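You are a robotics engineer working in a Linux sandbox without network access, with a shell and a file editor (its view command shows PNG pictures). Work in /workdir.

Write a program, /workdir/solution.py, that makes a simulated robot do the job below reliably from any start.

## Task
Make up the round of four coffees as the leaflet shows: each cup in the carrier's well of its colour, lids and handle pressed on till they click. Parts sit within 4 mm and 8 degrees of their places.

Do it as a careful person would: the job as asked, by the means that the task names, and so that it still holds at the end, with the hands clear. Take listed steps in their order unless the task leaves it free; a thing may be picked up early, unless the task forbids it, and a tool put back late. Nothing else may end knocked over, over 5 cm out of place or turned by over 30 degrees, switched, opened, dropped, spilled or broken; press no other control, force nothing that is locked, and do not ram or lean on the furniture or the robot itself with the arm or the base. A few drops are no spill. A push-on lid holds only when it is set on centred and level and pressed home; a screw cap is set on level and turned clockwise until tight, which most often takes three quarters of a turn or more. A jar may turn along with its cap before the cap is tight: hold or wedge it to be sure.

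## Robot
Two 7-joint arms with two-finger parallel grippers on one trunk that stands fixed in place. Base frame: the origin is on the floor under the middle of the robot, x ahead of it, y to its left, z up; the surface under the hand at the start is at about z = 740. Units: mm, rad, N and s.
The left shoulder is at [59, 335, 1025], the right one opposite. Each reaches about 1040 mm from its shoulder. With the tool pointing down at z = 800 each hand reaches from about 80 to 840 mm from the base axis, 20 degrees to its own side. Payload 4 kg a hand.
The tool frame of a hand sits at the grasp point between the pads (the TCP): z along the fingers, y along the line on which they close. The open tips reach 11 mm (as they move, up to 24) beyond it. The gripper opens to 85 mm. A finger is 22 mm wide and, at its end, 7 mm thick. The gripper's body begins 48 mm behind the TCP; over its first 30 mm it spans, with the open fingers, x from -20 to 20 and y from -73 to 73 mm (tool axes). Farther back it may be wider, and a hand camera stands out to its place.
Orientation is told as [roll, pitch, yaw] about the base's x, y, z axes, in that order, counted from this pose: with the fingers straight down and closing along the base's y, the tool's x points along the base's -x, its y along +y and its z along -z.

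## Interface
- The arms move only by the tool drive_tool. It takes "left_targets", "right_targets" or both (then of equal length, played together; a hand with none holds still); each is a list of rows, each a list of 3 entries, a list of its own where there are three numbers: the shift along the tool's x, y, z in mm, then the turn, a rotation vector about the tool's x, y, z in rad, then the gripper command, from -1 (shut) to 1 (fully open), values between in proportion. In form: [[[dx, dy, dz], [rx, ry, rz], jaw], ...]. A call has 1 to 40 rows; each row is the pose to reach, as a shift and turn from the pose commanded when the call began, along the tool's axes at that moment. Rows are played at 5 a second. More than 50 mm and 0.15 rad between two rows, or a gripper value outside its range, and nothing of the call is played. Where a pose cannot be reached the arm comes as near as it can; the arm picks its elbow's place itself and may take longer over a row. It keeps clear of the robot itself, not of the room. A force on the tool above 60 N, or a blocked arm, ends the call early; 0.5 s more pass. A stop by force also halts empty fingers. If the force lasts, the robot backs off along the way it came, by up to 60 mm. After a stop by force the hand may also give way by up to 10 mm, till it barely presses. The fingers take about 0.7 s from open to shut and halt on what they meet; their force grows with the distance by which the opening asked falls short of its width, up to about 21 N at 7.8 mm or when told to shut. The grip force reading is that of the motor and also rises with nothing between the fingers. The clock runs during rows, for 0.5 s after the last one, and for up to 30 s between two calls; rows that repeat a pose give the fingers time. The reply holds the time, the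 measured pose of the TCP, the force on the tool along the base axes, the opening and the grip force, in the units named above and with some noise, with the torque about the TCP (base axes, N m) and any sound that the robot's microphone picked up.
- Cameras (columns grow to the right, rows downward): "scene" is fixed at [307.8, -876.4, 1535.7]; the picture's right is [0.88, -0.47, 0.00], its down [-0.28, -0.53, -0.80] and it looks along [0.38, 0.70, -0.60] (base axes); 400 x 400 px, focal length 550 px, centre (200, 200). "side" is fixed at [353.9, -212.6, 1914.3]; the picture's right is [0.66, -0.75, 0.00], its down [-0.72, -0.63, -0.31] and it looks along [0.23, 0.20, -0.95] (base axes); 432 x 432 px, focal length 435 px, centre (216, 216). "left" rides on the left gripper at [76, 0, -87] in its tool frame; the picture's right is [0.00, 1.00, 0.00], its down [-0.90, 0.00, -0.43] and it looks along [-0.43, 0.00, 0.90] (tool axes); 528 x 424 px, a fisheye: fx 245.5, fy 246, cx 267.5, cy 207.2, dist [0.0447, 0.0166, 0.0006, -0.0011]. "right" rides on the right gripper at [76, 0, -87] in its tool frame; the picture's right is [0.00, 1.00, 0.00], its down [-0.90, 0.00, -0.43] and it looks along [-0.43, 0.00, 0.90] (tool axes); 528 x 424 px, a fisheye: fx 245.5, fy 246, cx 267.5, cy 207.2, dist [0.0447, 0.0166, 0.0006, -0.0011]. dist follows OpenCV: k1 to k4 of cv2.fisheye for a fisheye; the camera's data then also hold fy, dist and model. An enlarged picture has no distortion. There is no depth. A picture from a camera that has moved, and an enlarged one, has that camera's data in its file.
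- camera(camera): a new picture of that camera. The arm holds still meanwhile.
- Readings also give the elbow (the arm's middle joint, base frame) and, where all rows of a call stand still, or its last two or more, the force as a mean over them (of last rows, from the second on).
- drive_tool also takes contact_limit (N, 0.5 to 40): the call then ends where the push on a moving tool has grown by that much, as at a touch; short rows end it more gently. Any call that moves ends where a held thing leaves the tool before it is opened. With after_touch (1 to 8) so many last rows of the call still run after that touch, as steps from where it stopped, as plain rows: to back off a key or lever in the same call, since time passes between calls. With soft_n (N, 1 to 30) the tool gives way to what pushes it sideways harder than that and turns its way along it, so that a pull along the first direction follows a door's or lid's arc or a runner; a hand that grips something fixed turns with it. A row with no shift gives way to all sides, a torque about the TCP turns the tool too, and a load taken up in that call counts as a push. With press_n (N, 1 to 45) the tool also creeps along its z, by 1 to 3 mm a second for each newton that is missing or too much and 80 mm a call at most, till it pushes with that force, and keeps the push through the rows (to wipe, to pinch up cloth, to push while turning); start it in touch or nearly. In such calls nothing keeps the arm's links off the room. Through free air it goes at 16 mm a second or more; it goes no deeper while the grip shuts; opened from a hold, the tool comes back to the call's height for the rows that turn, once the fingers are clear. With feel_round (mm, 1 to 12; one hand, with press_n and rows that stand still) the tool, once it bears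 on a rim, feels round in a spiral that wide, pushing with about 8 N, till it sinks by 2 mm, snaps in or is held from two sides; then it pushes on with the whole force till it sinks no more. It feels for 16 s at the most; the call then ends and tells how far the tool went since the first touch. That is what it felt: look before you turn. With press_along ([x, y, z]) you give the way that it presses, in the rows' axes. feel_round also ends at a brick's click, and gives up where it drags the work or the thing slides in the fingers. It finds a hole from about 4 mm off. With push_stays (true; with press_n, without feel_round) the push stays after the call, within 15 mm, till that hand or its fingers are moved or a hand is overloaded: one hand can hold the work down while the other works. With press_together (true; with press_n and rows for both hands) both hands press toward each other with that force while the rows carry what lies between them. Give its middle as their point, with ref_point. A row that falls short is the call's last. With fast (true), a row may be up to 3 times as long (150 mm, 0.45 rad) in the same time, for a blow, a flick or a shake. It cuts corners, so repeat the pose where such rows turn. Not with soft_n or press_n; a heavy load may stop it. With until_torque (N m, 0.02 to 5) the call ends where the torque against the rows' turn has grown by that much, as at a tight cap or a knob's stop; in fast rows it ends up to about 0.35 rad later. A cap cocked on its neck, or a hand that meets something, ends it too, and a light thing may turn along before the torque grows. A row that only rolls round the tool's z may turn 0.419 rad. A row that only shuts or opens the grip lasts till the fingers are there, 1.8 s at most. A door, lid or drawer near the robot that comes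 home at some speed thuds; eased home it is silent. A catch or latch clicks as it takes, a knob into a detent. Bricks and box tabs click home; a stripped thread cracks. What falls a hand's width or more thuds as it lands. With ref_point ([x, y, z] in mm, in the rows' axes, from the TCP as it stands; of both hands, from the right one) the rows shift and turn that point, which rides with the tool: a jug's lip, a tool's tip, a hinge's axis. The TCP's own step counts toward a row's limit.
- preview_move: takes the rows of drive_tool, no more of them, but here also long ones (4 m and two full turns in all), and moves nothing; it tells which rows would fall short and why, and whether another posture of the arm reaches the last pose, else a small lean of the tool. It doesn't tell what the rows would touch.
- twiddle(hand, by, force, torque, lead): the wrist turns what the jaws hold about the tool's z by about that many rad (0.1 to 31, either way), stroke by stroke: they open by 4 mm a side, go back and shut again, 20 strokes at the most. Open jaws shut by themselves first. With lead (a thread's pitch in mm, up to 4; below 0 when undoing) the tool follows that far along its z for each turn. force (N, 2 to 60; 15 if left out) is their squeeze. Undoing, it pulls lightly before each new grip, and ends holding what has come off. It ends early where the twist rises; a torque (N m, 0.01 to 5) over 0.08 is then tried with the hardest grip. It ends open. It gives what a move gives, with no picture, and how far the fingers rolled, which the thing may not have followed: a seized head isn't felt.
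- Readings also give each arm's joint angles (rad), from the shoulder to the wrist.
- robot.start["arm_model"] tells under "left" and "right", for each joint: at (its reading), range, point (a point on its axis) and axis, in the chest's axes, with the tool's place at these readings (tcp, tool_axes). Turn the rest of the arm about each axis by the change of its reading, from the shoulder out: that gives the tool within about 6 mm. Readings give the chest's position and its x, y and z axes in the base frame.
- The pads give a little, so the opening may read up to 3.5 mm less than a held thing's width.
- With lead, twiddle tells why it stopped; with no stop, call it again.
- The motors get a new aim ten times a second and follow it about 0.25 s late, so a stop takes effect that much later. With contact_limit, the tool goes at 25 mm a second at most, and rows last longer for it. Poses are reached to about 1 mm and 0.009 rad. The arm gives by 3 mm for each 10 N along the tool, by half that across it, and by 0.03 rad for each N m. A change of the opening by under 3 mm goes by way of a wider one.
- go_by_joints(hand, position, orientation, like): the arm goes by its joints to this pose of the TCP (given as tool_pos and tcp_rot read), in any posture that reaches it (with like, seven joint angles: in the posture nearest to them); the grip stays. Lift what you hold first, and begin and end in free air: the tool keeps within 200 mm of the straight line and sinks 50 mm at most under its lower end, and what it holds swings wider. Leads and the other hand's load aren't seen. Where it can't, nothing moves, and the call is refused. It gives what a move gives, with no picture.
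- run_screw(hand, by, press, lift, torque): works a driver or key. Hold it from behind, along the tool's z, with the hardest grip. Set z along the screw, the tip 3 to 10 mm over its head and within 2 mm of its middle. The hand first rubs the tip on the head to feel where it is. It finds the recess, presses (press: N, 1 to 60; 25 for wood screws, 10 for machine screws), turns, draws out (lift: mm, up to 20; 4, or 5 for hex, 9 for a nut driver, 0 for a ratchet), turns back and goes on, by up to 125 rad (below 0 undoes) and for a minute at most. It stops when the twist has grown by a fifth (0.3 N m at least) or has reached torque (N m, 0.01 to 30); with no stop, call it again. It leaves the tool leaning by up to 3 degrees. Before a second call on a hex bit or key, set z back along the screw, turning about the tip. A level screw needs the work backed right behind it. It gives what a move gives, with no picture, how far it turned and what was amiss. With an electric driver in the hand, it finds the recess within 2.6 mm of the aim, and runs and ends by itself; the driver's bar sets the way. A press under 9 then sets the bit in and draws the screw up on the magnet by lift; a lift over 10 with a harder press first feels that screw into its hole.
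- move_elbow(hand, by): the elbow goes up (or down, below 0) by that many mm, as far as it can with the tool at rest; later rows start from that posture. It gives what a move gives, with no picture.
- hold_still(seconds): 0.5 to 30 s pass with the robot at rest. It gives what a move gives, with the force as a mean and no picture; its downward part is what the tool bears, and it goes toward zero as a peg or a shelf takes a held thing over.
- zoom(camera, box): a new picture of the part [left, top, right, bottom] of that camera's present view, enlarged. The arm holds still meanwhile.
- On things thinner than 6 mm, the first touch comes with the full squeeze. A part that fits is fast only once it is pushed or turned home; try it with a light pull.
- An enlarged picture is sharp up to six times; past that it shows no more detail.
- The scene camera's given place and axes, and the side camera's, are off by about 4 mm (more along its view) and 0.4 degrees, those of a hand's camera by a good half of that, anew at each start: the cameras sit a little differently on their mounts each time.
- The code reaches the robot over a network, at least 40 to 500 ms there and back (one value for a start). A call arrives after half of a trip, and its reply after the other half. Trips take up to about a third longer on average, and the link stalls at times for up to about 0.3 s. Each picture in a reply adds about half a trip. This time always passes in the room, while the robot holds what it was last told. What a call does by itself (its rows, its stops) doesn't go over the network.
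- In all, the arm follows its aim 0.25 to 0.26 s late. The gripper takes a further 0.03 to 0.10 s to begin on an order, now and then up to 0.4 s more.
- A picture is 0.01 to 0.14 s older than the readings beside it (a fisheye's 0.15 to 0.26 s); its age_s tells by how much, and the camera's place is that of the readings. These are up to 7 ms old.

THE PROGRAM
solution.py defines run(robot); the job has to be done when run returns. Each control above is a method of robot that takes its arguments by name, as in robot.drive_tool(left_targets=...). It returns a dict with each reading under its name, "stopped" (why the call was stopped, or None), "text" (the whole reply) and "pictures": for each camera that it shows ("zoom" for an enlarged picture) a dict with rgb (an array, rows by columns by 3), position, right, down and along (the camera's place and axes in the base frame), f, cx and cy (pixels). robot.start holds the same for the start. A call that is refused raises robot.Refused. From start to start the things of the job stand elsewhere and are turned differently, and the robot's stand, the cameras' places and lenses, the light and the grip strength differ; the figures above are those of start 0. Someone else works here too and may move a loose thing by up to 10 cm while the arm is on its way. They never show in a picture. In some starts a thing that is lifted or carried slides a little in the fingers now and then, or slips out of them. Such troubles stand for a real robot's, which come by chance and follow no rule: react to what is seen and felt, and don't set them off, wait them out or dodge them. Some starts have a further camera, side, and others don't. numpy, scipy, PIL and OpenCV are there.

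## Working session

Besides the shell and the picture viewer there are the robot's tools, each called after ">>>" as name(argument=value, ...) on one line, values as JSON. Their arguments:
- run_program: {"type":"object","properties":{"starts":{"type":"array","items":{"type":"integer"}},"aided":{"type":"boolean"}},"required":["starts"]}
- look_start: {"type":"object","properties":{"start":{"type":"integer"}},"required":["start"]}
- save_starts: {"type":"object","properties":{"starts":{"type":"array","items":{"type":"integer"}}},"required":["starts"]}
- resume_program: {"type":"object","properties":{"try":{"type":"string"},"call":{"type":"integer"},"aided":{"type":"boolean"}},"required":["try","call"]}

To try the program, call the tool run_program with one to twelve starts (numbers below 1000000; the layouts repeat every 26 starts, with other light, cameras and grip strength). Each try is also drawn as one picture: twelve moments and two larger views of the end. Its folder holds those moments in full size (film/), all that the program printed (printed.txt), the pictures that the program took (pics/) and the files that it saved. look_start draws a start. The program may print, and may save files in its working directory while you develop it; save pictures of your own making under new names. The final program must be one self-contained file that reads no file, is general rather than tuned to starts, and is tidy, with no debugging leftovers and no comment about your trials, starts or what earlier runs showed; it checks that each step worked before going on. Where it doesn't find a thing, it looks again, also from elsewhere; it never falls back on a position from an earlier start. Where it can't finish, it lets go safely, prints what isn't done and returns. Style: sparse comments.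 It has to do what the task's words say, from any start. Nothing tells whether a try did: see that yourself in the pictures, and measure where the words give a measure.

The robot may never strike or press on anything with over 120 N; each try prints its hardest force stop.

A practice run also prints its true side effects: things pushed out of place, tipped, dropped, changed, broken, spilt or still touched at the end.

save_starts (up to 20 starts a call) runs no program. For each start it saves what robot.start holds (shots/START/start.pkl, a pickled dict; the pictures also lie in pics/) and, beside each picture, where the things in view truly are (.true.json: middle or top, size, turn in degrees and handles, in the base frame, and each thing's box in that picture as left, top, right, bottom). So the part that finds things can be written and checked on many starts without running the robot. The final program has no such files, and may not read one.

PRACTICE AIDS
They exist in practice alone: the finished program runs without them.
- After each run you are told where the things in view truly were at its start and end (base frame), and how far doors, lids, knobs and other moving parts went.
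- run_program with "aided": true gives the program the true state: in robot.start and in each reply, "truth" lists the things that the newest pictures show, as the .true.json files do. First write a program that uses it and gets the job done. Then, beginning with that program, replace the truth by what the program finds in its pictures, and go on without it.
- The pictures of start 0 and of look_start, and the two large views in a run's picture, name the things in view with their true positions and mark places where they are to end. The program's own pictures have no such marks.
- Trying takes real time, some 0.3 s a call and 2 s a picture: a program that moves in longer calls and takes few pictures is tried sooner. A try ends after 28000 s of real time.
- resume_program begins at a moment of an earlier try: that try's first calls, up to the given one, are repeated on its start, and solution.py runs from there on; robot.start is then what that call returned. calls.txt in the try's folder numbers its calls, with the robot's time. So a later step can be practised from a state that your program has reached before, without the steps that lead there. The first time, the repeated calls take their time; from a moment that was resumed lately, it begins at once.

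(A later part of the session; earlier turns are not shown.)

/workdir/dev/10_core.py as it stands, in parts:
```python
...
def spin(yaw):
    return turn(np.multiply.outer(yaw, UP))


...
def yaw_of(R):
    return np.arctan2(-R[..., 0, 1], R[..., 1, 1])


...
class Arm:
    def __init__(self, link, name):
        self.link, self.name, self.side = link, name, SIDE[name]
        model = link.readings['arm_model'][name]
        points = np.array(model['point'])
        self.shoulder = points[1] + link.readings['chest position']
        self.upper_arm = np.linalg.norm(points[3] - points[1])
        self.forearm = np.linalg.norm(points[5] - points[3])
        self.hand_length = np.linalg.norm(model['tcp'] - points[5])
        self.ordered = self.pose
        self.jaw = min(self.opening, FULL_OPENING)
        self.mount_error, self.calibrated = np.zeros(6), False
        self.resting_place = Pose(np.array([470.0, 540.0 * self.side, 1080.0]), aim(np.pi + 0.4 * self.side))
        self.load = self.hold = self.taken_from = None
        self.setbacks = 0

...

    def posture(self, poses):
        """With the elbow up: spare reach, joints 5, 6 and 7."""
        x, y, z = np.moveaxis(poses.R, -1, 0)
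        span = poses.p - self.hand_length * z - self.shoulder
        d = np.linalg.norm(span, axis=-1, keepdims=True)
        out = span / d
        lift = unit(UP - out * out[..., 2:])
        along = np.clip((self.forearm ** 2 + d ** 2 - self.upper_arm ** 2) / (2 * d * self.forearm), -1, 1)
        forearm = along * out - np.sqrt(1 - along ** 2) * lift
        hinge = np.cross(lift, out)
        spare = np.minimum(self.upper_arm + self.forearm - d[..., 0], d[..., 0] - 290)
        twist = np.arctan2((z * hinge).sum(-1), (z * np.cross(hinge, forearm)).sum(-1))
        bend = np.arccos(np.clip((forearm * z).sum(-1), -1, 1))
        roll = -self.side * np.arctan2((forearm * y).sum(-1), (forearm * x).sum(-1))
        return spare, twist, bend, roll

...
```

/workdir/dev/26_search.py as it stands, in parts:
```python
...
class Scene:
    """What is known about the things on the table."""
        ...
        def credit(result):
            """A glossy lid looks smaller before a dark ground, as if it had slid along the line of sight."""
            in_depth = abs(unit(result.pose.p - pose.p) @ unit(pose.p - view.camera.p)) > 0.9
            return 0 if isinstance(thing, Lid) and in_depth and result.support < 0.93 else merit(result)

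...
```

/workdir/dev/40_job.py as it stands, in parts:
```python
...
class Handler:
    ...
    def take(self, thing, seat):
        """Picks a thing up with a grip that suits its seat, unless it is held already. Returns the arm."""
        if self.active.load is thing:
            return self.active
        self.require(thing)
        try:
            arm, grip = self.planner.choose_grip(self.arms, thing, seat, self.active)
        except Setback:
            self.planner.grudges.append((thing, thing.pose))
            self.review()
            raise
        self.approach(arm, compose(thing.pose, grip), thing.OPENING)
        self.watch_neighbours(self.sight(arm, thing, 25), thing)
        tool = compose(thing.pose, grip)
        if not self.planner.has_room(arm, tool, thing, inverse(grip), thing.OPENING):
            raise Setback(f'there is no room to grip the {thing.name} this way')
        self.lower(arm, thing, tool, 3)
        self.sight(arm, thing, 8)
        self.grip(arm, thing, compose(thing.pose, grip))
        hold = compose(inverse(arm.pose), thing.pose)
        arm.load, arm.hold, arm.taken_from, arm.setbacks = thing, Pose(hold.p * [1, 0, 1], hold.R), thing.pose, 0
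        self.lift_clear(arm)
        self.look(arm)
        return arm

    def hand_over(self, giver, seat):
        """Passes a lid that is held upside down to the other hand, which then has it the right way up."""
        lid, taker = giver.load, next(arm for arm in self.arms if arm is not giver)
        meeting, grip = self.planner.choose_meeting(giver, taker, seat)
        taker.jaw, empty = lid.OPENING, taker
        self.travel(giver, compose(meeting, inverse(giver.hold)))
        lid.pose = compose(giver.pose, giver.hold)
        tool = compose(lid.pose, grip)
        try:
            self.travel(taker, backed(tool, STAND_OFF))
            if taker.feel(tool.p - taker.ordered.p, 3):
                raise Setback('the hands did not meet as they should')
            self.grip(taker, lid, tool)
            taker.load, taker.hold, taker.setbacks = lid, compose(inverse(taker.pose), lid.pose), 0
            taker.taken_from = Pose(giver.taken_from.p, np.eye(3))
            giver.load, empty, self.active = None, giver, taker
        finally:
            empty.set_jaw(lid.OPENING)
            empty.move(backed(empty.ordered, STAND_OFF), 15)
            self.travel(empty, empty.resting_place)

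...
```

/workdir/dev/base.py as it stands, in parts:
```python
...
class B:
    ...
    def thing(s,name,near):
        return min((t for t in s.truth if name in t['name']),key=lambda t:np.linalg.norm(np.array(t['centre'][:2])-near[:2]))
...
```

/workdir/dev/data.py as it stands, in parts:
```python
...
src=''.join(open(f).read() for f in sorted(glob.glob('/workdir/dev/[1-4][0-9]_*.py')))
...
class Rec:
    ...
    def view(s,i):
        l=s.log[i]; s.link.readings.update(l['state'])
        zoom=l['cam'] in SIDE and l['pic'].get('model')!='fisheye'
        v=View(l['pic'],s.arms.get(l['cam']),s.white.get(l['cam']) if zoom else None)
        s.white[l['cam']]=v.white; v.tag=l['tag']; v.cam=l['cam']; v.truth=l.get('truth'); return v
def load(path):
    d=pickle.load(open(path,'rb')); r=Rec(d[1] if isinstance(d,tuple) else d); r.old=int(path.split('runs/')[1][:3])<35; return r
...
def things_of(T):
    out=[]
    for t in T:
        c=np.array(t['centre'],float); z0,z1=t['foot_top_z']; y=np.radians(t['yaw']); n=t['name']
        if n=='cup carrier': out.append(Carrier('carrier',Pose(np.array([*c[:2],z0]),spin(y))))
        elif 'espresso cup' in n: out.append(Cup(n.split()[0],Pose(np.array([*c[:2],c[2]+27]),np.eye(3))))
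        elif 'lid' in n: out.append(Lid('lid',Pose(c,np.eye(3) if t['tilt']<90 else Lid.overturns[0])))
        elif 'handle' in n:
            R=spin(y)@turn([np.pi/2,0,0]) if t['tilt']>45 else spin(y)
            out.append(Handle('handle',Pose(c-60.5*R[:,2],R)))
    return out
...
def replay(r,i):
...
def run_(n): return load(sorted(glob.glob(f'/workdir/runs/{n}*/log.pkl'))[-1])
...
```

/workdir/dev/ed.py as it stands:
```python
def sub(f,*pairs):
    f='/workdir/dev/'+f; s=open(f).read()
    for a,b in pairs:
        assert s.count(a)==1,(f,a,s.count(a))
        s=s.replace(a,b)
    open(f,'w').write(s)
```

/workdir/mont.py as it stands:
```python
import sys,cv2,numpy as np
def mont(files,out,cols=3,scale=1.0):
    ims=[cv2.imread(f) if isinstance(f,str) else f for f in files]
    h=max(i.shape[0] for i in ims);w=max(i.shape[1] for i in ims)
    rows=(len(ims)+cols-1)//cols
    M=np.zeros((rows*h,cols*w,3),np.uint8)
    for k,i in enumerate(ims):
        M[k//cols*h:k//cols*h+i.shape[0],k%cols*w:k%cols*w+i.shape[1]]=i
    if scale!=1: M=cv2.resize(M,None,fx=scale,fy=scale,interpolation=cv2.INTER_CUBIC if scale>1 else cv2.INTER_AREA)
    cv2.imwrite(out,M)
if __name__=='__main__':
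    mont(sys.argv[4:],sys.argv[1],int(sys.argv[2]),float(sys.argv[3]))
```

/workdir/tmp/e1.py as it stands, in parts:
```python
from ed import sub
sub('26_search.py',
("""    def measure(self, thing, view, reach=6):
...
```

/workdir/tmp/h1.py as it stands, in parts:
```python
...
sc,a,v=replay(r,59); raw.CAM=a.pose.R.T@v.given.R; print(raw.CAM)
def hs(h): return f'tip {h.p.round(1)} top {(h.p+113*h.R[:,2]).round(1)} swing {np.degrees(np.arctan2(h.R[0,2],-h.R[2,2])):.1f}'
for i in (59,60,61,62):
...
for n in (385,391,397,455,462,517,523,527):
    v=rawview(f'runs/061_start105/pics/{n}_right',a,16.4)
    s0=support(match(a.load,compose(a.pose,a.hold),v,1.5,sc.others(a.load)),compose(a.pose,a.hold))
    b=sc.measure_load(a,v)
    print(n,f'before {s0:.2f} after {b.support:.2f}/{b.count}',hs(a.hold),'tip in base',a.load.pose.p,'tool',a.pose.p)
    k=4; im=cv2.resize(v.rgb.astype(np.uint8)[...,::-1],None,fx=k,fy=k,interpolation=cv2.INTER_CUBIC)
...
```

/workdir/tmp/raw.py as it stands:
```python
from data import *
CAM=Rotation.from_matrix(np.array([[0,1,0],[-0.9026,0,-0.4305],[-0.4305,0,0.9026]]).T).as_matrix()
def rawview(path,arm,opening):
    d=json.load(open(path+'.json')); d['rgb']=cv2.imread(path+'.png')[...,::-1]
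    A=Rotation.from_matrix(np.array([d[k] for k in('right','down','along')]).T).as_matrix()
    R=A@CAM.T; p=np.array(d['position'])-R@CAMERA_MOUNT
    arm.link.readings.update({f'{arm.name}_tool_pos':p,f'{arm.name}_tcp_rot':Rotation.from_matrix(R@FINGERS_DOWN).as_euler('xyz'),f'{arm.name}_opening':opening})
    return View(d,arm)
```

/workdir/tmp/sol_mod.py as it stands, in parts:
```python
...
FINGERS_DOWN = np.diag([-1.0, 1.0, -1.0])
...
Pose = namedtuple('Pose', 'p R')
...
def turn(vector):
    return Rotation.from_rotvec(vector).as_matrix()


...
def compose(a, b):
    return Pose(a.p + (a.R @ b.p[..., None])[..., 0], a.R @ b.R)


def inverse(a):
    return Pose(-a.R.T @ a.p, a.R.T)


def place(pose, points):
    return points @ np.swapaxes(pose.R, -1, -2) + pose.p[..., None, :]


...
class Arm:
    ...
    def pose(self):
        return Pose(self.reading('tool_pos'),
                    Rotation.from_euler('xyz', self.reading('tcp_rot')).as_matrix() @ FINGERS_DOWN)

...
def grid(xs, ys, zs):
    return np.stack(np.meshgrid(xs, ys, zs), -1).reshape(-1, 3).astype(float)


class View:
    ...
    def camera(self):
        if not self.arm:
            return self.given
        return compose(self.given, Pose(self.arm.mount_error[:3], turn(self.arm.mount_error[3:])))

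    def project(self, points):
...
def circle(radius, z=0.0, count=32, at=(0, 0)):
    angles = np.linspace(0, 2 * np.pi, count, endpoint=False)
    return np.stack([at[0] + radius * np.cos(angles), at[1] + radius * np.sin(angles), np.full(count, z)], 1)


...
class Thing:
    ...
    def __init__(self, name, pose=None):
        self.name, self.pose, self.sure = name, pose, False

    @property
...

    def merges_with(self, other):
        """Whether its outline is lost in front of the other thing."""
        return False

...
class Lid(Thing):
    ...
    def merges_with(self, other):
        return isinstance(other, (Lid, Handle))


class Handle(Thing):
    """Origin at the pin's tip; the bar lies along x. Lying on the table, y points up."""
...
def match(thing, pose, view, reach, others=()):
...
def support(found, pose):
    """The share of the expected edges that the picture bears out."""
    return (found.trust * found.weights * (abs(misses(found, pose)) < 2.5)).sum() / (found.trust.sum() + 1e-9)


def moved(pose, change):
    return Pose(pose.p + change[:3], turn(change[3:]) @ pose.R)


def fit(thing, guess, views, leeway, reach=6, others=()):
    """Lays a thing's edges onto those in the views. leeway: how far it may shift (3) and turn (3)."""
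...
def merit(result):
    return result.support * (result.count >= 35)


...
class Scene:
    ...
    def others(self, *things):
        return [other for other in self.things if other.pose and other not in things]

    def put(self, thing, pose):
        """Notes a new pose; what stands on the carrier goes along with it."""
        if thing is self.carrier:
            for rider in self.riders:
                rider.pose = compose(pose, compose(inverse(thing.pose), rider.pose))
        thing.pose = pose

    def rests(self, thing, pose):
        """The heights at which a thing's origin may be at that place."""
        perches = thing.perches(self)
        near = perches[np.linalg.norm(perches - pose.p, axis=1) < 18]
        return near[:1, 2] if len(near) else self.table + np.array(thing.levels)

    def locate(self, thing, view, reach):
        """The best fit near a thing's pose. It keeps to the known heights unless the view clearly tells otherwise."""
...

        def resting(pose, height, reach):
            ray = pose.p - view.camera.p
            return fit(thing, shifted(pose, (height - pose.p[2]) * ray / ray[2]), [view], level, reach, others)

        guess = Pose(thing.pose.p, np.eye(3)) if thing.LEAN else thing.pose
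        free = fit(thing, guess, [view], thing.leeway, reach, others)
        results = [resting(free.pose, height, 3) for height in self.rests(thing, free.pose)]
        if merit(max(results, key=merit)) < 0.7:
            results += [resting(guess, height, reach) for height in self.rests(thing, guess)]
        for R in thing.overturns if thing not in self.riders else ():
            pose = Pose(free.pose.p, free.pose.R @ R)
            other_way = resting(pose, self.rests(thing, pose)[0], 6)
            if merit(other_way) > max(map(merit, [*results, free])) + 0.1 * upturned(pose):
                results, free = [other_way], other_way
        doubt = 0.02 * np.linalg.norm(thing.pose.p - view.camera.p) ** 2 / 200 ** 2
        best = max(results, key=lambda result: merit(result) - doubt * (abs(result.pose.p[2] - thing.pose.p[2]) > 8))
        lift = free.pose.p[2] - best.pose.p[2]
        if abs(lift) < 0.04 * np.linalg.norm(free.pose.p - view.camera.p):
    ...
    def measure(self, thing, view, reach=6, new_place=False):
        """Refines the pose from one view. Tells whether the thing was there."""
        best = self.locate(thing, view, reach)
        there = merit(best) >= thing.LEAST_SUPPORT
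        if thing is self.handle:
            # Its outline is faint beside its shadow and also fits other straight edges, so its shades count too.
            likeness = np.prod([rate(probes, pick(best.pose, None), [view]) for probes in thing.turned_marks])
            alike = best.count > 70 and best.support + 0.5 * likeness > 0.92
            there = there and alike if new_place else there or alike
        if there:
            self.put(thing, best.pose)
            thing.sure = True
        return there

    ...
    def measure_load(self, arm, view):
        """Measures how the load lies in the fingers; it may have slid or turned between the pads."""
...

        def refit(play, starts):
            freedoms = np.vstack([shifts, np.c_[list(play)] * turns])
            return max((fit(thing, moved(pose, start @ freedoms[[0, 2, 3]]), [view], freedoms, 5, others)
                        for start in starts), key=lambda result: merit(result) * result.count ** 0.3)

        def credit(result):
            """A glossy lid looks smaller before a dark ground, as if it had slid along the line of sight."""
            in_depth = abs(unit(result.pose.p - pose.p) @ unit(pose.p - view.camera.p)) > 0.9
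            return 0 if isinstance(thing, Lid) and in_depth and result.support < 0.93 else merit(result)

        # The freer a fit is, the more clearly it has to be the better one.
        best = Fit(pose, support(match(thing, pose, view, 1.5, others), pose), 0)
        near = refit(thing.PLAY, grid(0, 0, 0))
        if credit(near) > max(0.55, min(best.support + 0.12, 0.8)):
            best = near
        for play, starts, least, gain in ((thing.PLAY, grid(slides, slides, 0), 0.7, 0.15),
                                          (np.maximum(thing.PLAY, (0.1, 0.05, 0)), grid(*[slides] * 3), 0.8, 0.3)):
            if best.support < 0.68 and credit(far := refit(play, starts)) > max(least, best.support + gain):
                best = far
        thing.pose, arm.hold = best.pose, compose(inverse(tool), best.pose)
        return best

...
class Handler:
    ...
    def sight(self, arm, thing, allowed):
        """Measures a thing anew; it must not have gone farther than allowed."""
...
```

View /workdir/tmp/a.png

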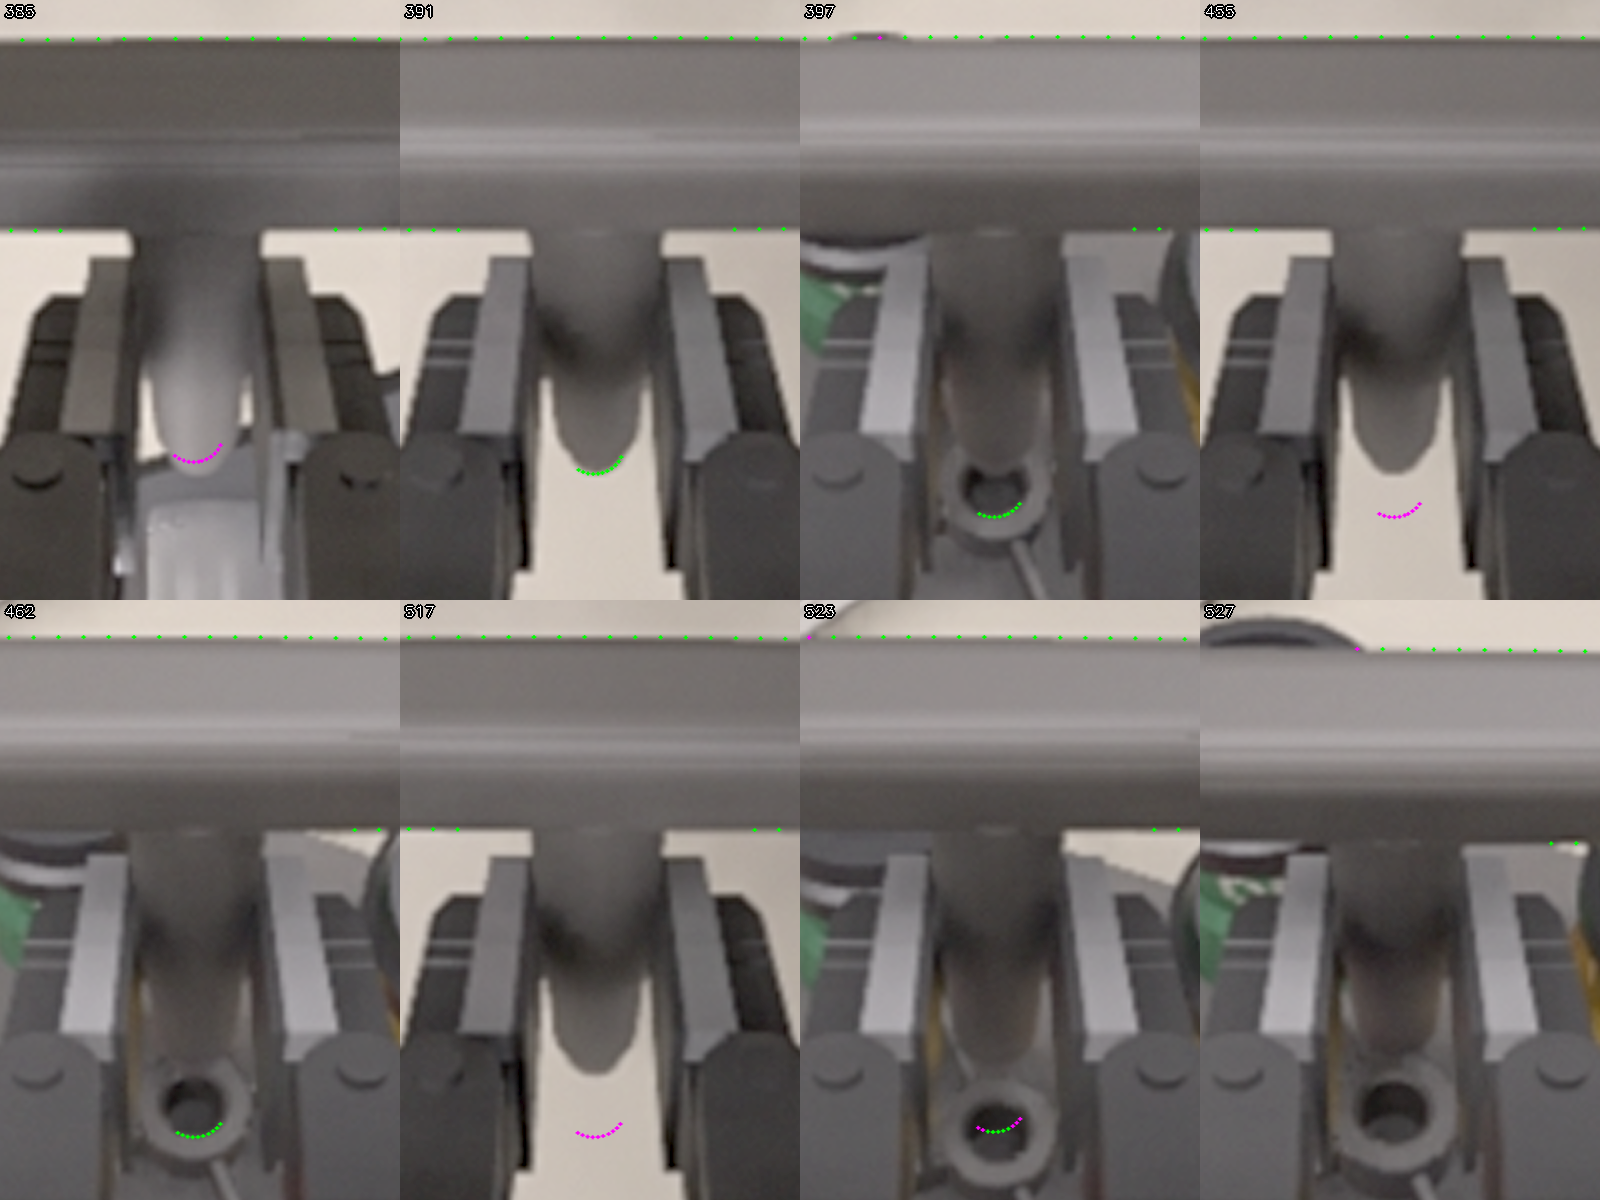

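```bash
cd /workdir && export PYTHONPATH=dev:tmp:$PYTHONPATH OMP_NUM_THREADS=1 OPENBLAS_NUM_THREADS=1; ls -t tmp/*.py | head -40 | tr '\n' ' '; echo; ls runs/*/log.pkl | cut -c6-8 | uniq -c | tr '\n' ' '; df -h /workdir | tail -1; cat > tmp/h2.py <<'E'
from data import *
out=[]
for f in sorted(glob.glob('runs/0[4-9][0-9]_*/log.pkl')):
    try: r=load('/workdir/'+f)
    except Exception as e: continue
    idx=[i for i,l in enumerate(r.log) if 'arms' in l and l['cam'] in l['arms'] and l['arms'][l['cam']][1]==10]
    if not idx: continue
    keep=sorted({*idx,*[i+1 for i in idx if i+1<len(r.log)]})
    out.append((f[5:-8],[r.log[i] for i in keep]))
pickle.dump(out,open('tmp/held_handles.pkl','wb')); print(len(out))
E
python3 tmp/h2.py; cat > tmp/h3.py <<'E'
from data import *
D=pickle.load(open('tmp/held_handles.pkl','rb'))
for name,log in D:
    s=''
    for l in log:
        me,ld,hd=l['arms'][l['cam']]
        if ld!=10: continue
        st=l['state']; R=Rotation.from_euler('xyz',st[l['cam']+'_tcp_rot']).as_matrix()@FINGERS_DOWN; p=np.array(st[l['cam']+'_tool_pos'])
        t=[o for o in l['truth'] or [] if o['name']=='carrier handle']
        if not t: continue
        t=t[0]; c=R.T@(t['centre']-p); h=Pose(*hd)
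        est=np.degrees(np.arccos(np.clip((R@h.R)[2,2],-1,1)))
        s+=f" | c {c[0]:.0f},{c[2]:.0f} tt {t['tilt']}/{est:.0f}"
    print(name,s[:170])
E
python3 tmp/h3.py | tail -90
```

```text
tmp/sol_mod.py tmp/h1.py tmp/raw.py tmp/g1.py tmp/h3.py tmp/h6.py tmp/h5.py tmp/l1.py tmp/h4.py tmp/p2.py tmp/h2.py tmp/e1.py tmp/unused.py tmp/mv3.py tmp/mv2.py tmp/t9b.py tmp/t9.py tmp/t8.py tmp/t7.py tmp/t6.py tmp/t5.py tmp/t4.py tmp/ev4.py tmp/w1.py tmp/g3.py tmp/flip_t.py tmp/g2.py tmp/exp_e.py tmp/exp_c.py tmp/res_t.py tmp/u5.py tmp/u4.py tmp/u3.py tmp/u2.py tmp/u1.py tmp/res.py tmp/exp_l.py tmp/mv.py tmp/exp_t.py tmp/st.py 
      1 003       1 004       1 005       1 006       1 007       2 008       5 009       3 011       1 012       3 013       4 014       4 015       6 016       5 017       6 018      12 019       8 028       1 031       1 032       1 033       1 034       1 035       1 036       1 047       3 048      10 049      12 050       6 052       2 053      12 054       2 058      12 059       3 062 /dev/vda        252G  9.8G   72G  13% /
58
048_start43  | c -6,27 tt 90/90 | c -6,27 tt 44/44 | c -6,28 tt 0/1 | c -6,27 tt 2/0
048_start44  | c -5,27 tt 90/90 | c -6,27 tt 44/44 | c -6,28 tt 0/0 | c -5,27 tt 0/0
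049_start45  | c -5,27 tt 90/90 | c -5,27 tt 43/45 | c -6,27 tt 0/0 | c -6,27 tt 1/0
049_start52  | c -7,27 tt 90/90 | c -6,27 tt 44/43 | c -7,27 tt 1/0 | c -7,27 tt 2/0
049_start53  | c -5,29 tt 90/90 | c -5,29 tt 38/38 | c -6,29 tt 0/0 | c -5,29 tt 1/0
049_start54  | c -6,27 tt 90/90 | c -6,26 tt 43/45 | c -6,27 tt 0/0 | c -6,26 tt 0/0
049_start55  | c -6,27 tt 90/90 | c -6,27 tt 44/44 | c -6,27 tt 1/0 | c -5,27 tt 0/0
049_start56  | c 30,115 tt 90/90 | c -6,28 tt 90/90 | c -7,27 tt 90/90 | c -7,28 tt 44/43 | c -7,27 tt 0/0 | c -7,27 tt 0/0
049_start57  | c -8,27 tt 90/90 | c -7,27 tt 52/55 | c -7,27 tt 0/0 | c -7,27 tt 1/0
049_start58  | c -5,27 tt 90/90 | c -5,27 tt 43/43 | c -4,28 tt 0/0 | c -4,27 tt 0/0
049_start63  | c -6,29 tt 90/90 | c -6,29 tt 38/38 | c -6,29 tt 0/0 | c -6,30 tt 0/0
049_start69  | c -7,28 tt 90/90 | c -7,28 tt 43/43 | c -8,28 tt 0/0 | c -7,27 tt 2/0
050_start59  | c -4,27 tt 90/90 | c -5,27 tt 44/45 | c -6,27 tt 1/0 | c -5,28 tt 1/0
050_start60  | c -5,26 tt 90/90 | c -6,27 tt 44/44 | c -5,27 tt 0/0 | c -5,27 tt 2/0
050_start61  | c -6,27 tt 90/90 | c -6,27 tt 44/44 | c -6,27 tt 1/0 | c -6,27 tt 1/0
050_start62  | c -6,28 tt 90/90 | c -6,27 tt 43/43 | c -6,27 tt 0/0 | c -6,27 tt 1/0
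050_start64  | c -6,29 tt 90/90 | c -6,28 tt 46/46 | c -6,29 tt 0/0 | c -6,29 tt 1/0
050_start65  | c -6,28 tt 90/90 | c -5,27 tt 44/45 | c -5,27 tt 1/0 | c -5,27 tt 0/0
050_start66  | c -6,27 tt 90/90 | c -6,27 tt 52/54 | c -6,27 tt 1/0 | c -6,28 tt 2/0
050_start67  | c -6,27 tt 90/90 | c -7,27 tt 44/44 | c -7,27 tt 0/0 | c -7,27 tt 1/0
050_start68  | c -6,27 tt 90/90 | c -6,27 tt 44/46 | c -6,27 tt 1/0 | c -6,27 tt 1/0
050_start70  | c -6,27 tt 90/90 | c -5,26 tt 44/44 | c -6,27 tt 0/0 | c -6,27 tt 1/0
050_start71  | c -5,27 tt 90/90 | c -6,27 tt 44/45 | c -6,27 tt 0/0 | c -6,27 tt 1/0
050_start82  | c -7,28 tt 90/90 | c -7,27 tt 44/44 | c -7,28 tt 0/0 | c -7,28 tt 1/0
052_start20  | c -6,27 tt 90/90 | c -6,26 tt 44/44 | c -6,27 tt 1/0 | c -6,27 tt 1/0
052_start21  | c -5,26 tt 90/90 | c -6,26 tt 44/44 | c -6,27 tt 0/0 | c -5,27 tt 0/0
052_start25  | c -5,25 tt 90/90 | c -4,25 tt 43/43 | c -4,25 tt 0/0 | c -5,26 tt 2/0
052_start48  | c -6,26 tt 90/90 | c -6,26 tt 52/53 | c -6,27 tt 0/0 | c -6,27 tt 1/0
052_start49  | c -6,26 tt 90/90 | c -6,27 tt 44/43 | c -6,27 tt 1/0 | c -6,26 tt 1/0
053_start24  | c -9,28 tt 90/90 | c -9,29 tt 44/45 | c -9,29 tt 0/0 | c -9,29 tt 2/0
053_start25  | c -5,27 tt 90/90 | c -5,27 tt 43/43 | c -5,27 tt 1/0 | c -6,27 tt 1/0
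054_start102  | c -7,27 tt 90/90 | c -7,27 tt 44/44 | c -8,28 tt 1/0 | c -7,27 tt 1/0
054_start103  | c -5,27 tt 90/90 | c -6,27 tt 44/43 | c -6,27 tt 0/0 | c -6,26 tt 0/0
054_start46  | c -6,26 tt 90/90 | c -6,26 tt 44/44 | c -6,26 tt 1/0 | c -6,26 tt 1/0
054_start47  | c -6,28 tt 90/90 | c -6,27 tt 44/44 | c -6,28 tt 0/0 | c -6,28 tt 1/0
054_start51  | c -6,27 tt 90/90 | c -6,27 tt 44/44 | c -7,27 tt 2/0 | c -7,27 tt 1/0
054_start72  | c -6,28 tt 90/90 | c -7,27 tt 44/44 | c -7,27 tt 0/0 | c -7,27 tt 2/0
054_start73  | c -6,26 tt 90/90 | c -5,26 tt 44/44 | c -5,26 tt 1/1 | c -5,26 tt 0/0
054_start74  | c -8,27 tt 90/90 | c -7,27 tt 52/54 | c -8,26 tt 1/0 | c -7,26 tt 0/0
054_start75  | c -7,27 tt 90/90 | c -8,27 tt 44/44 | c -7,27 tt 0/0 | c -8,27 tt 1/0
054_start76  | c -10,29 tt 90/90 | c -9,29 tt 43/44 | c -9,29 tt 1/0 | c -9,30 tt 2/0
054_start77  | c -6,27 tt 90/90 | c -5,27 tt 44/43 | c -5,27 tt 0/0 | c -6,27 tt 1/1
058_start50  | c -6,26 tt 90/90 | c -6,26 tt 43/43 | c -6,26 tt 0/0 | c -7,26 tt 1/0
058_start51  | c -5,27 tt 90/90 | c -6,27 tt 43/43 | c -6,27 tt 1/0 | c -5,27 tt 1/0
059_start78  | c -6,27 tt 90/90 | c -6,27 tt 44/44 | c -6,28 tt 1/1 | c -6,27 tt 0/0
059_start79  | c -7,27 tt 90/90 | c -7,28 tt 44/46 | c -7,27 tt 0/0 | c -7,27 tt 0/0
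059_start80  | c -5,27 tt 90/90 | c -6,27 tt 45/45 | c -6,27 tt 2/0 | c -6,27 tt 0/0
059_start81  | c -6,27 tt 90/90 | c -6,27 tt 44/43 | c -6,27 tt 0/0 | c -6,27 tt 0/0
059_start83  | c -6,27 tt 90/90 | c -6,27 tt 52/54 | c -7,27 tt 1/0 | c -6,27 tt 0/0
059_start84  | c -6,26 tt 90/90 | c -5,26 tt 44/44 | c -5,26 tt 0/0 | c -5,26 tt 1/0
059_start85  | c -7,27 tt 90/90 | c -6,26 tt 44/46 | c -6,26 tt 0/0 | c -6,26 tt 0/0
059_start86  | c -6,27 tt 90/90 | c -7,28 tt 44/44 | c -6,28 tt 0/0 | c -6,27 tt 0/0
059_start87  | c -5,27 tt 90/90 | c -6,27 tt 43/43 | c -6,27 tt 0/0 | c -6,27 tt 1/0
059_start88  | c -7,27 tt 90/90 | c -6,27 tt 45/43 | c -6,27 tt 1/0 | c -7,26 tt 1/0
059_start89  | c -6,28 tt 90/90 | c -6,28 tt 38/39 | c -6,28 tt 0/0 | c -6,28 tt 1/0
059_start90  | c -5,28 tt 90/90 | c -4,29 tt 47/47 | c -5,29 tt 0/0 | c -5,29 tt 2/0
062_start101  | c -6,30 tt 90/90 | c -6,29 tt 38/38 | c -5,29 tt 1/0 | c -6,30 tt 0/0
062_start105  | c -5,30 tt 90/90 | c -5,30 tt 37/37 | c -6,29 tt 1/0 | c -5,29 tt 0/0
```

```bash
cd /workdir && export PYTHONPATH=dev:tmp:$PYTHONPATH OMP_NUM_THREADS=1 OPENBLAS_NUM_THREADS=1; mkdir -p bak/dev060 && cp dev/*.py bak/dev060/ && cp tmp/sol_mod.py tmp/sol_old.py && cat > tmp/e2.py <<'E'
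from ed import sub
sub('22_things.py',
("        self.name, self.pose, self.sure = name, pose, False\n","        self.name, self.pose, self.sure, self.seen_from = name, pose, False, None\n"),
("""    def merges_with(self, other):
        return isinstance(other, Lid)
""","""    def merges_with(self, other):
        return isinstance(other, (Lid, Carrier))
"""))
sub('26_search.py',
("""        def resting(pose, height, reach):
            ray = pose.p - view.camera.p
""","""        def resting(pose, height, reach, eye=view.camera.p):
            ray = pose.p - eye
"""),
("""            results += [resting(guess, height, reach) for height in self.rests(thing, guess)]
""","""            # A single view may have put it at the wrong height, along that view's line of sight.
            results += [resting(guess, height, reach, thing.seen_from) for height in self.rests(thing, guess)]
"""),
("""        best = self.locate(thing, view, reach)
        there =""","""        if new_place:
            thing.seen_from = view.camera.p
        best = self.locate(thing, view, reach)
        there ="""),
("""            self.put(thing, best.pose)
            thing.sure = True
""","""            self.put(thing, best.pose)
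            thing.sure, thing.seen_from = True, view.camera.p
"""),
("""        def refit(play, starts):
            freedoms = np.vstack([shifts, np.c_[list(play)] * turns])
            return max((fit(thing, moved(pose, start @ freedoms[[0, 2, 3]]), [view], freedoms, 5, others)
                        for start in starts), key=lambda result: merit(result) * result.count ** 0.3)
""","""        def refit(play, starts, guesses):
            freedoms = np.vstack([shifts, np.c_[list(play)] * turns])
            results = (fit(thing, moved(guess, start @ freedoms[[0, 2, 3]]), [view], freedoms, 5, others)
                       for guess in guesses for start in starts)
            return max(results, key=lambda result: merit(result) * result.count ** 0.3)
"""),
("near = refit(thing.PLAY, grid(0, 0, 0))","near = refit(thing.PLAY, grid(0, 0, 0), [pose, compose(tool, arm.first_hold)])"),
("far := refit(play, starts))","far := refit(play, starts, [pose]))"),
)
E
python3 tmp/e2.py; cat > tmp/h7.py <<'E'
import raw
from raw import *
r=run_('062_start105')
sc,a,v=replay(r,59); raw.CAM=a.pose.R.T@v.given.R
def hs(h): return f'tip {h.p.round(1)} top {(h.p+113*h.R[:,2]).round(1)} swing {np.degrees(np.arctan2(h.R[0,2],-h.R[2,2])):.1f}'
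for mode in ('normal','wrong'):
  sc,a,v=replay(r,59)
  a.first_hold=a.hold=inverse(Handle.grips[1][0]); print(mode,hs(a.hold))
  for n in (385,391,397,455,462,517,523,527):
    v=rawview(f'runs/061_start105/pics/{n}_right',a,16.4)
    if mode=='wrong' and n in(455,517):
        top=a.hold.p+113*a.hold.R[:,2]; R=turn([0,(0.1 if n==455 else -0.1),0])@a.hold.R; a.hold=Pose(top-113*R[:,2],R); print('   spoiled',hs(a.hold))
    s0=support(match(a.load,compose(a.pose,a.hold),v,1.5,sc.others(a.load)),compose(a.pose,a.hold))
    b=sc.measure_load(a,v)
    print(n,f'before {s0:.2f} after {b.support:.2f}/{b.count}',hs(a.hold))
E
python3 tmp/h7.py
```

```text
normal tip [-57.9   0.   59.6] top [37.9 -0.  -0.4] swing 57.9
385 before 0.62 after 0.79/76 tip [-60.5  -0.2  57.8] top [37.4 -0.3  1.4] swing 60.1
391 before 0.80 after 0.95/76 tip [-58.5  -0.1  60.8] top [37.6 -0.2  1.3] swing 58.2
397 before 0.90 after 0.90/48 tip [-59.3  -0.1  59.7] top [37.6 -0.2  1.5] swing 59.0
455 before 0.83 after 0.96/77 tip [-58.6  -0.1  60.8] top [37.6 -0.1  1.4] swing 58.3
462 before 0.92 after 0.94/51 tip [-59.9  -0.1  59. ] top [37.5 -0.1  1.6] swing 59.5
517 before 0.79 after 0.95/77 tip [-58.8  -0.   60.8] top [37.5 -0.   1.6] swing 58.4
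523 before 0.89 after 0.89/53 tip [-60.2   0.   58.7] top [37.4  0.   1.8] swing 59.8
527 before 0.24 after 0.89/41 tip [-60.6  -0.1  58. ] top [36.7 -0.1  0.4] swing 59.4
wrong tip [-57.9   0.   59.6] top [37.9 -0.  -0.4] swing 57.9
385 before 0.62 after 0.79/76 tip [-60.5  -0.2  57.8] top [37.4 -0.3  1.4] swing 60.1
391 before 0.80 after 0.95/76 tip [-58.5  -0.1  60.8] top [37.6 -0.2  1.3] swing 58.2
397 before 0.90 after 0.90/48 tip [-59.3  -0.1  59.7] top [37.6 -0.2  1.5] swing 59.0
   spoiled tip [-53.   -0.1  69.1] top [37.6 -0.2  1.5] swing 53.3
455 before 0.80 after 0.95/77 tip [-58.6  -0.1  60.8] top [37.6 -0.1  1.4] swing 58.3
462 before 0.92 after 0.92/52 tip [-60.   -0.1  58.6] top [37.5 -0.1  1.6] swing 59.7
   spoiled tip [-65.2  -0.1  48.6] top [37.5 -0.1  1.6] swing 65.4
517 before 0.80 after 0.94/77 tip [-58.8  -0.   60.8] top [37.5 -0.1  1.6] swing 58.4
523 before 0.89 after 0.89/53 tip [-60.2   0.1  58.7] top [37.4  0.   1.8] swing 59.8
527 before 0.24 after 0.89/41 tip [-60.5  -0.   58. ] top [36.7 -0.1  0.4] swing 59.4
```

```bash
cd /workdir && export PYTHONPATH=dev:tmp:$PYTHONPATH OMP_NUM_THREADS=1 OPENBLAS_NUM_THREADS=1; cat > tmp/e3.py <<'E'
from ed import sub
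sub('26_search.py',
("""        def refit(play, starts, guesses):
            freedoms = np.vstack([shifts, np.c_[list(play)] * turns])
            results = (fit(thing, moved(guess, start @ freedoms[[0, 2, 3]]), [view], freedoms, 5, others)
                       for guess in guesses for start in starts)
            return max(results, key=lambda result: merit(result) * result.count ** 0.3)
""","""        def refit(guess, play=thing.PLAY, starts=grid(0, 0, 0)):
            freedoms = np.vstack([shifts, np.c_[list(play)] * turns])
            return max((fit(thing, moved(guess, start @ freedoms[[0, 2, 3]]), [view], freedoms, 5, others)
                        for start in starts), key=lambda result: merit(result) * result.count ** 0.3)
"""),
("""        near = refit(thing.PLAY, grid(0, 0, 0), [pose, compose(tool, arm.first_hold)])
        if credit(near) > max(0.55, min(best.support + 0.12, 0.8)):
            best = near
""","""        if credit(near := refit(pose)) > max(0.55, min(best.support + 0.12, 0.8)):
            best = near
        if credit(as_gripped := refit(compose(tool, arm.first_hold))) > max(0.85, best.support + 0.1):
            best = as_gripped
"""),
("far := refit(play, starts, [pose]))","far := refit(pose, play, starts))"),
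)
sub('10_core.py',
("self.load = self.hold = self.taken_from = None","self.load = self.hold = self.first_hold = self.taken_from = None"),
("""    def posture(self, poses):
""","""    def take_hold(self, thing, taken_from):
        \"\"\"Notes that the thing is in the fingers, midway between the pads.\"\"\"
        hold = compose(inverse(self.pose), thing.pose)
        self.hold = self.first_hold = Pose(hold.p * [1, 0, 1], hold.R)
        self.load, self.taken_from, self.setbacks = thing, taken_from, 0

    def posture(self, poses):
"""))
sub('40_job.py',
("""        hold = compose(inverse(arm.pose), thing.pose)
        arm.load, arm.hold, arm.taken_from, arm.setbacks = thing, Pose(hold.p * [1, 0, 1], hold.R), thing.pose, 0
""","""        arm.take_hold(thing, thing.pose)
"""),
("""            taker.load, taker.hold, taker.setbacks = lid, compose(inverse(taker.pose), lid.pose), 0
            taker.taken_from = Pose(giver.taken_from.p, np.eye(3))
""","""            taker.take_hold(lid, Pose(giver.taken_from.p, np.eye(3)))
"""))
E
python3 tmp/e3.py; python3 tmp/h7.py; cat > tmp/h8.py <<'E'
# handle hold through each recorded carry, old against new; tip error from the truth
from data import *
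import sol_old as O
D=pickle.load(open('tmp/held_handles.pkl','rb'))
res={'old':[],'new':[]}
for name,log in D:
    r=Rec(log); r.old=False
    idx=[i for i,l in enumerate(log) if l['arms'][l['cam']][1]==10][-4:]
    line=name
    for ver in res:
        hold=first=None; tips=[]
        for k,i in enumerate(idx[:3]):
            sc,a,v=replay(r,i)
            if hold is None: hold=first=a.hold
            a.hold=hold; a.first_hold=first
            if ver=='old':
                Handle.merges_with=lambda s,o: isinstance(o,Lid); src=O.Scene.measure_load
                import types; f=types.FunctionType(src.__code__,S.__dict__); b=f(sc,a,v)
            else:
                Handle.merges_with=lambda s,o: isinstance(o,(Lid,Carrier)); b=sc.measure_load(a,v)
            hold=a.hold; tips.append(hold.p)
        # where the socket truly is when the pin is in it
        sc,a,v=replay(r,idx[3]); c=[o for o in v.truth if o['name']=='cup carrier'][0]['centre']
        e=[(a.pose.p+a.pose.R@t-c)[:2]@spin(yaw_of(a.pose.R))[:2,:2] for t in tips]
        res[ver].append(e); line+=f' {ver} '+' '.join(f'{x[0]:5.1f}' for x in e)
    print(line,flush=True)
for ver,e in res.items(): e=np.array(e); print(ver,'mean',e.mean(0).ravel(),'sd',e.std(0).ravel(),'max',abs(e).max(0).ravel())
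E
time python3 tmp/h8.py
```

```text
normal tip [-57.9   0.   59.6] top [37.9 -0.  -0.4] swing 57.9
385 before 0.62 after 0.79/76 tip [-60.5  -0.2  57.8] top [37.4 -0.3  1.4] swing 60.1
391 before 0.80 after 0.95/76 tip [-58.5  -0.1  60.8] top [37.6 -0.2  1.3] swing 58.2
397 before 0.90 after 0.90/48 tip [-59.3  -0.1  59.7] top [37.6 -0.2  1.5] swing 59.0
455 before 0.83 after 0.96/77 tip [-58.6  -0.1  60.8] top [37.6 -0.1  1.4] swing 58.3
462 before 0.92 after 0.94/51 tip [-59.9  -0.1  59. ] top [37.5 -0.1  1.6] swing 59.5
517 before 0.79 after 0.95/77 tip [-58.8  -0.   60.8] top [37.5 -0.   1.6] swing 58.4
523 before 0.89 after 0.89/53 tip [-60.2   0.   58.7] top [37.4  0.   1.8] swing 59.8
527 before 0.24 after 0.89/41 tip [-60.6  -0.1  58. ] top [36.7 -0.1  0.4] swing 59.4
wrong tip [-57.9   0.   59.6] top [37.9 -0.  -0.4] swing 57.9
385 before 0.62 after 0.79/76 tip [-60.5  -0.2  57.8] top [37.4 -0.3  1.4] swing 60.1
391 before 0.80 after 0.95/76 tip [-58.5  -0.1  60.8] top [37.6 -0.2  1.3] swing 58.2
397 before 0.90 after 0.90/48 tip [-59.3  -0.1  59.7] top [37.6 -0.2  1.5] swing 59.0
   spoiled tip [-53.   -0.1  69.1] top [37.6 -0.2  1.5] swing 53.3
455 before 0.80 after 0.86/77 tip [-53.7  -0.1  68.1] top [37.6 -0.1  1.6] swing 53.9
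462 before 0.96 after 0.96/52 tip [-56.8  -0.1  63.8] top [37.5 -0.1  1.7] swing 56.6
   spoiled tip [-62.6  -0.1  54.1] top [37.5 -0.1  1.7] swing 62.4
517 before 0.81 after 0.94/77 tip [-58.8  -0.   60.8] top [37.5 -0.   1.6] swing 58.4
523 before 0.89 after 0.89/53 tip [-60.2   0.   58.7] top [37.4  0.   1.8] swing 59.8
527 before 0.24 after 0.89/41 tip [-60.6  -0.   58. ] top [36.7 -0.1  0.4] swing 59.4
048_start43 old  -1.6  -1.7   2.4 new  -1.5  -1.7  -0.2
048_start44 old  -0.9  -0.8  -0.8 new  -0.9  -0.8  -1.2
049_start45 old   2.0  -1.0   1.4 new  -0.3  -1.0   0.8
049_start52 old  -1.8  -1.5   0.8 new  -1.8  -1.5   0.3
049_start53 old  -1.6  -1.9   0.4 new  -1.6  -1.9  -2.5
049_start54 old   0.4  -2.4   0.6 new  -0.4  -2.4  -1.1
049_start55 old  -0.6  -0.7  -0.7 new  -0.6  -0.7  -0.7
049_start56 old  -3.4  -3.3   0.4 new  -3.4  -3.3  -1.7
049_start57 old   3.3  -1.9   0.9 new  -0.2  -1.9  -0.7
049_start58 old  -1.3  -1.7   0.8 new  -1.3  -1.7   0.3
049_start63 old  -1.0  -0.1  -0.1 new  -1.3  -0.1   0.6
049_start69 old  -2.6  -2.1   2.5 new  -2.6  -2.0  -1.7
050_start59 old   0.7  -3.0   0.1 new  -0.6  -3.0  -3.3
050_start60 old  -0.9  -1.1   2.6 new  -0.8  -1.1   0.3
050_start61 old  -1.7  -1.3   1.5 new  -1.8  -1.4  -1.2
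050_start62 old  -2.8  -2.6   2.4 new  -2.9  -2.6  -1.6
050_start64 old  -2.1  -2.0   1.3 new  -2.1  -2.0  -2.0
050_start65 old   0.7  -2.6   0.7 new   0.7  -2.6  -2.6
050_start66 old   2.0  -1.5   3.0 new   0.9  -1.5   0.5
050_start67 old  -1.9  -1.7   1.2 new  -1.9  -1.7  -0.5
050_start68 old   3.0  -0.8  -0.0 new   2.4  -0.8   0.6
050_start70 old  -2.4  -2.3   1.7 new  -2.4  -2.3  -2.3
050_start71 old   2.2  -1.1   1.5 new  -0.5  -1.1   0.1
050_start82 old  -0.4  -1.3   1.8 new  -0.4  -1.3  -0.6
052_start20 old  -0.8  -1.7   1.3 new  -1.0  -1.7  -1.0
052_start21 old  -1.3  -0.7   0.3 new  -1.3  -0.7   1.6
052_start25 old  -0.5  -1.0  -0.4 new  -0.5  -1.0  -0.8
052_start48 old   0.2  -1.8   1.7 new   0.2  -1.8  -1.0
052_start49 old  -1.7  -2.0   1.9 new  -1.7  -2.0  -0.2
053_start24 old   0.2  -0.2  -0.2 new   0.2  -0.2   0.4
053_start25 old  -0.1  -0.7  -0.4 new  -0.1  -0.7  -0.9
054_start102 old  -1.9  -2.1  -0.3 new  -1.9  -2.1  -0.3
054_start103 old  -3.4  -3.5   0.2 new  -3.4  -3.5  -2.7
054_start46 old  -4.3  -3.9  -0.9 new  -4.4  -3.9  -4.6
054_start47 old  -3.0  -3.5  -0.6 new  -3.0  -3.5  -2.1
054_start51 old  -2.6  -2.7   0.9 new  -2.6  -2.7  -1.9
054_start72 old  -1.9  -1.6   1.8 new  -1.9  -1.6  -0.9
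054_start73 old  -2.7  -3.0   0.1 new  -2.7  -3.0  -1.1
054_start74 old   0.5  -4.1  -0.3 new   0.5  -4.1  -2.6
054_start75 old  -1.4  -1.5   0.9 new  -1.5  -1.5  -1.1
054_start76 old  -1.4  -2.1  -0.3 new  -1.4  -2.1  -0.8
054_start77 old  -2.3  -1.9   2.7 new  -2.3  -1.9  -0.9
058_start50 old  -1.2  -1.9  -0.5 new  -1.2  -1.9  -2.3
058_start51 old  -1.3  -1.6  -0.3 new  -1.3  -1.6  -0.0
059_start78 old  -4.2  -4.1   0.4 new  -4.2  -4.1  -1.7
059_start79 old   4.9  -0.3  -0.3 new   4.9  -0.3  -1.2
059_start80 old  -2.0  -3.1  -0.4 new  -3.4  -3.1  -2.9
059_start81 old  -1.1  -1.0  -1.0 new  -1.1  -1.0  -1.0
059_start83 old   0.7  -2.9   0.3 new  -1.6  -2.9  -2.1
059_start84 old  -1.0  -1.1   2.0 new  -0.9  -1.1   0.4
059_start85 old   1.6  -2.2   0.6 new  -0.1  -2.2  -0.5
059_start86 old  -2.3  -2.6   0.8 new  -2.3  -2.6  -1.0
059_start87 old  -3.3  -2.8   1.1 new  -3.4  -2.8  -1.3
059_start88 old  -3.7  -2.2   1.4 new  -3.8  -2.2  -2.5
059_start89 old  -0.4  -1.7  -0.5 new  -1.2  -1.7  -1.9
059_start90 old  -1.9  -1.6   2.3 new  -1.9  -1.6  -1.6
062_start101 old  -1.5  -0.5  -0.5 new  -1.5  -0.5  -1.3
062_start105 old  -2.2  -2.4  -0.2 new  -2.2  -2.4  -2.4
old mean [-1.04  0.31 -1.9   0.26  0.69  0.17] sd [1.85 0.41 0.96 0.39 1.05 0.4 ] max [4.86 0.93 4.12 1.   3.02 0.92]
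new mean [-1.37  0.29 -1.91  0.26 -1.12  0.26] sd [1.54 0.4  0.96 0.39 1.15 0.41] max [4.86 0.93 4.12 0.99 4.59 0.92]
real	0m50.962s
user	0m49.374s
sys	0m0.391s
```

```bash
cd /workdir && export PYTHONPATH=dev:tmp:$PYTHONPATH OMP_NUM_THREADS=1 OPENBLAS_NUM_THREADS=1; cat > tmp/h9.py <<'E'
from data import *
D=pickle.load(open('tmp/held_handles.pkl','rb'))
rows=[];T={}
for name,log in D:
    r=Rec(log); r.old=False
    idx=[i for i,l in enumerate(log) if l['arms'][l['cam']][1]==10][-4:]
    cs=[];sw=[]
    for k,i in enumerate(idx[:3]):
        sc,a,v=replay(r,i); t=[o for o in v.truth if o['name']=='carrier handle'][0]
        cs.append(a.pose.R.T@(t['centre']-a.pose.p))
        if k<2:
            s=np.radians(np.arange(30,80,0.05)); ax=np.stack([np.sin(s),0*s,-np.cos(s)],1)
            tl=np.degrees(np.arccos((ax@a.pose.R.T)[:,2])); sw.append(s[np.argmin(abs(tl-t['tilt']))])
        if k==0: g=a.hold
        if k==2: est=a.hold
    c=np.mean(cs,0); s=np.mean(sw); ax=np.array([np.sin(s),0,-np.cos(s)]); tip=c-60.5*ax; n=np.array([-np.cos(s),0,-np.sin(s)])
    T[name]=(tip,ax,n)
    sc,a,v=replay(r,idx[3]); so=[o for o in v.truth if o['name']=='cup carrier'][0]['centre']; t=[o for o in v.truth if o['name']=='carrier handle'][0]
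    ins=(a.pose.p+a.pose.R@tip-so)[:2]@spin(yaw_of(a.pose.R))[:2,:2]
    rows.append([(g.p-tip)@n,(g.p-tip)@ax,(est.p-tip)@n,(est.p-tip)@ax,(a.hold.p-tip)@n,ins[0],ins[1],t['tilt'],np.degrees(sw[1]-sw[0])])
rows=np.array(rows); print('grip n, ax | vantage n, ax | pre-insert n | true tip off socket x,y | tilt in | swing change'); print(rows.mean(0)); print(rows.std(0)); print(rows.min(0)); print(rows.max(0))
print(a.pose.R@n@spin(yaw_of(a.pose.R)))
pickle.dump(T,open('tmp/true_tips.pkl','wb'))
E
python3 tmp/h9.py
```

```text
grip n, ax | vantage n, ax | pre-insert n | true tip off socket x,y | tilt in | swing change
[-0.16 -0.63 -1.18 -1.81  1.41 -0.68  0.24  0.83  0.11]
[0.35 0.83 0.51 0.46 1.55 1.04 0.43 0.7  0.39]
[-1.36 -2.98 -3.09 -4.14 -2.49 -3.22 -0.9   0.   -0.5 ]
[ 0.61  2.71  0.2  -1.08  4.27  2.15  1.12  2.    1.75]
[ 1.    0.   -0.02]
```

```bash
cd /workdir && export PYTHONPATH=dev:tmp:$PYTHONPATH OMP_NUM_THREADS=1 OPENBLAS_NUM_THREADS=1; cat > tmp/h10.py <<'E'
from data import *
D=pickle.load(open('tmp/held_handles.pkl','rb')); T=pickle.load(open('tmp/true_tips.pkl','rb'))
out={k:[] for k in('pin','end','upper','lower')}; ims=[]
for name,log in D:
    r=Rec(log); r.old=False
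    idx=[i for i,l in enumerate(log) if l['arms'][l['cam']][1]==10][-4:]
    sc,a,v=replay(r,idx[2]); est=a.hold
    sc,a,v=replay(r,idx[1]); tip,ax,n=T[name]
    R=turn(np.cross(est.R[:,2]*[1,0,1],ax))@est.R; hold=Pose(np.array([tip[0],est.p[1],tip[2]]),R); pose=compose(a.pose,hold)
    f=match(a.load,pose,v,3,sc.others(a.load)); e=((f.pixels-v.project(place(pose,f.points)))*f.normals).sum(1)/f.scales
    ok=f.weights>.5; P=f.points
    for k,m in (('pin',P[:,2]<17),('end',(P[:,2]>100)&(abs(f.normals[:,0])>.9)),('upper',(P[:,2]>100)&(f.normals[:,1]<-.9)),('lower',(P[:,2]>100)&(f.normals[:,1]>.9))):
        if (m&ok).any(): out[k].append(np.median(e[m&ok]))
    if len(ims)<4 and name.startswith('059'):
        k=8; im=cv2.resize(v.rgb.astype(np.uint8)[...,::-1],None,fx=k,fy=k,interpolation=cv2.INTER_CUBIC)
        for p in v.project(place(pose,f.points)): cv2.circle(im,tuple((((p+.5)*k-.5)*8).round().astype(int)),12,(0,255,0),-1,cv2.LINE_AA,3)
        ims.append(np.vstack([im[170*k:235*k,160*k:210*k],im[255*k:305*k,243*k:293*k]]))
for k,e in out.items(): print(k,len(e),np.mean(e).round(2),np.std(e).round(2))
cv2.imwrite('tmp/a.png',np.hstack(ims))
E
python3 tmp/h10.py
```

```text
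pin 58 -0.67 0.43
end 58 -0.87 0.21
upper 58 -0.31 0.52
lower 58 0.12 0.55
```

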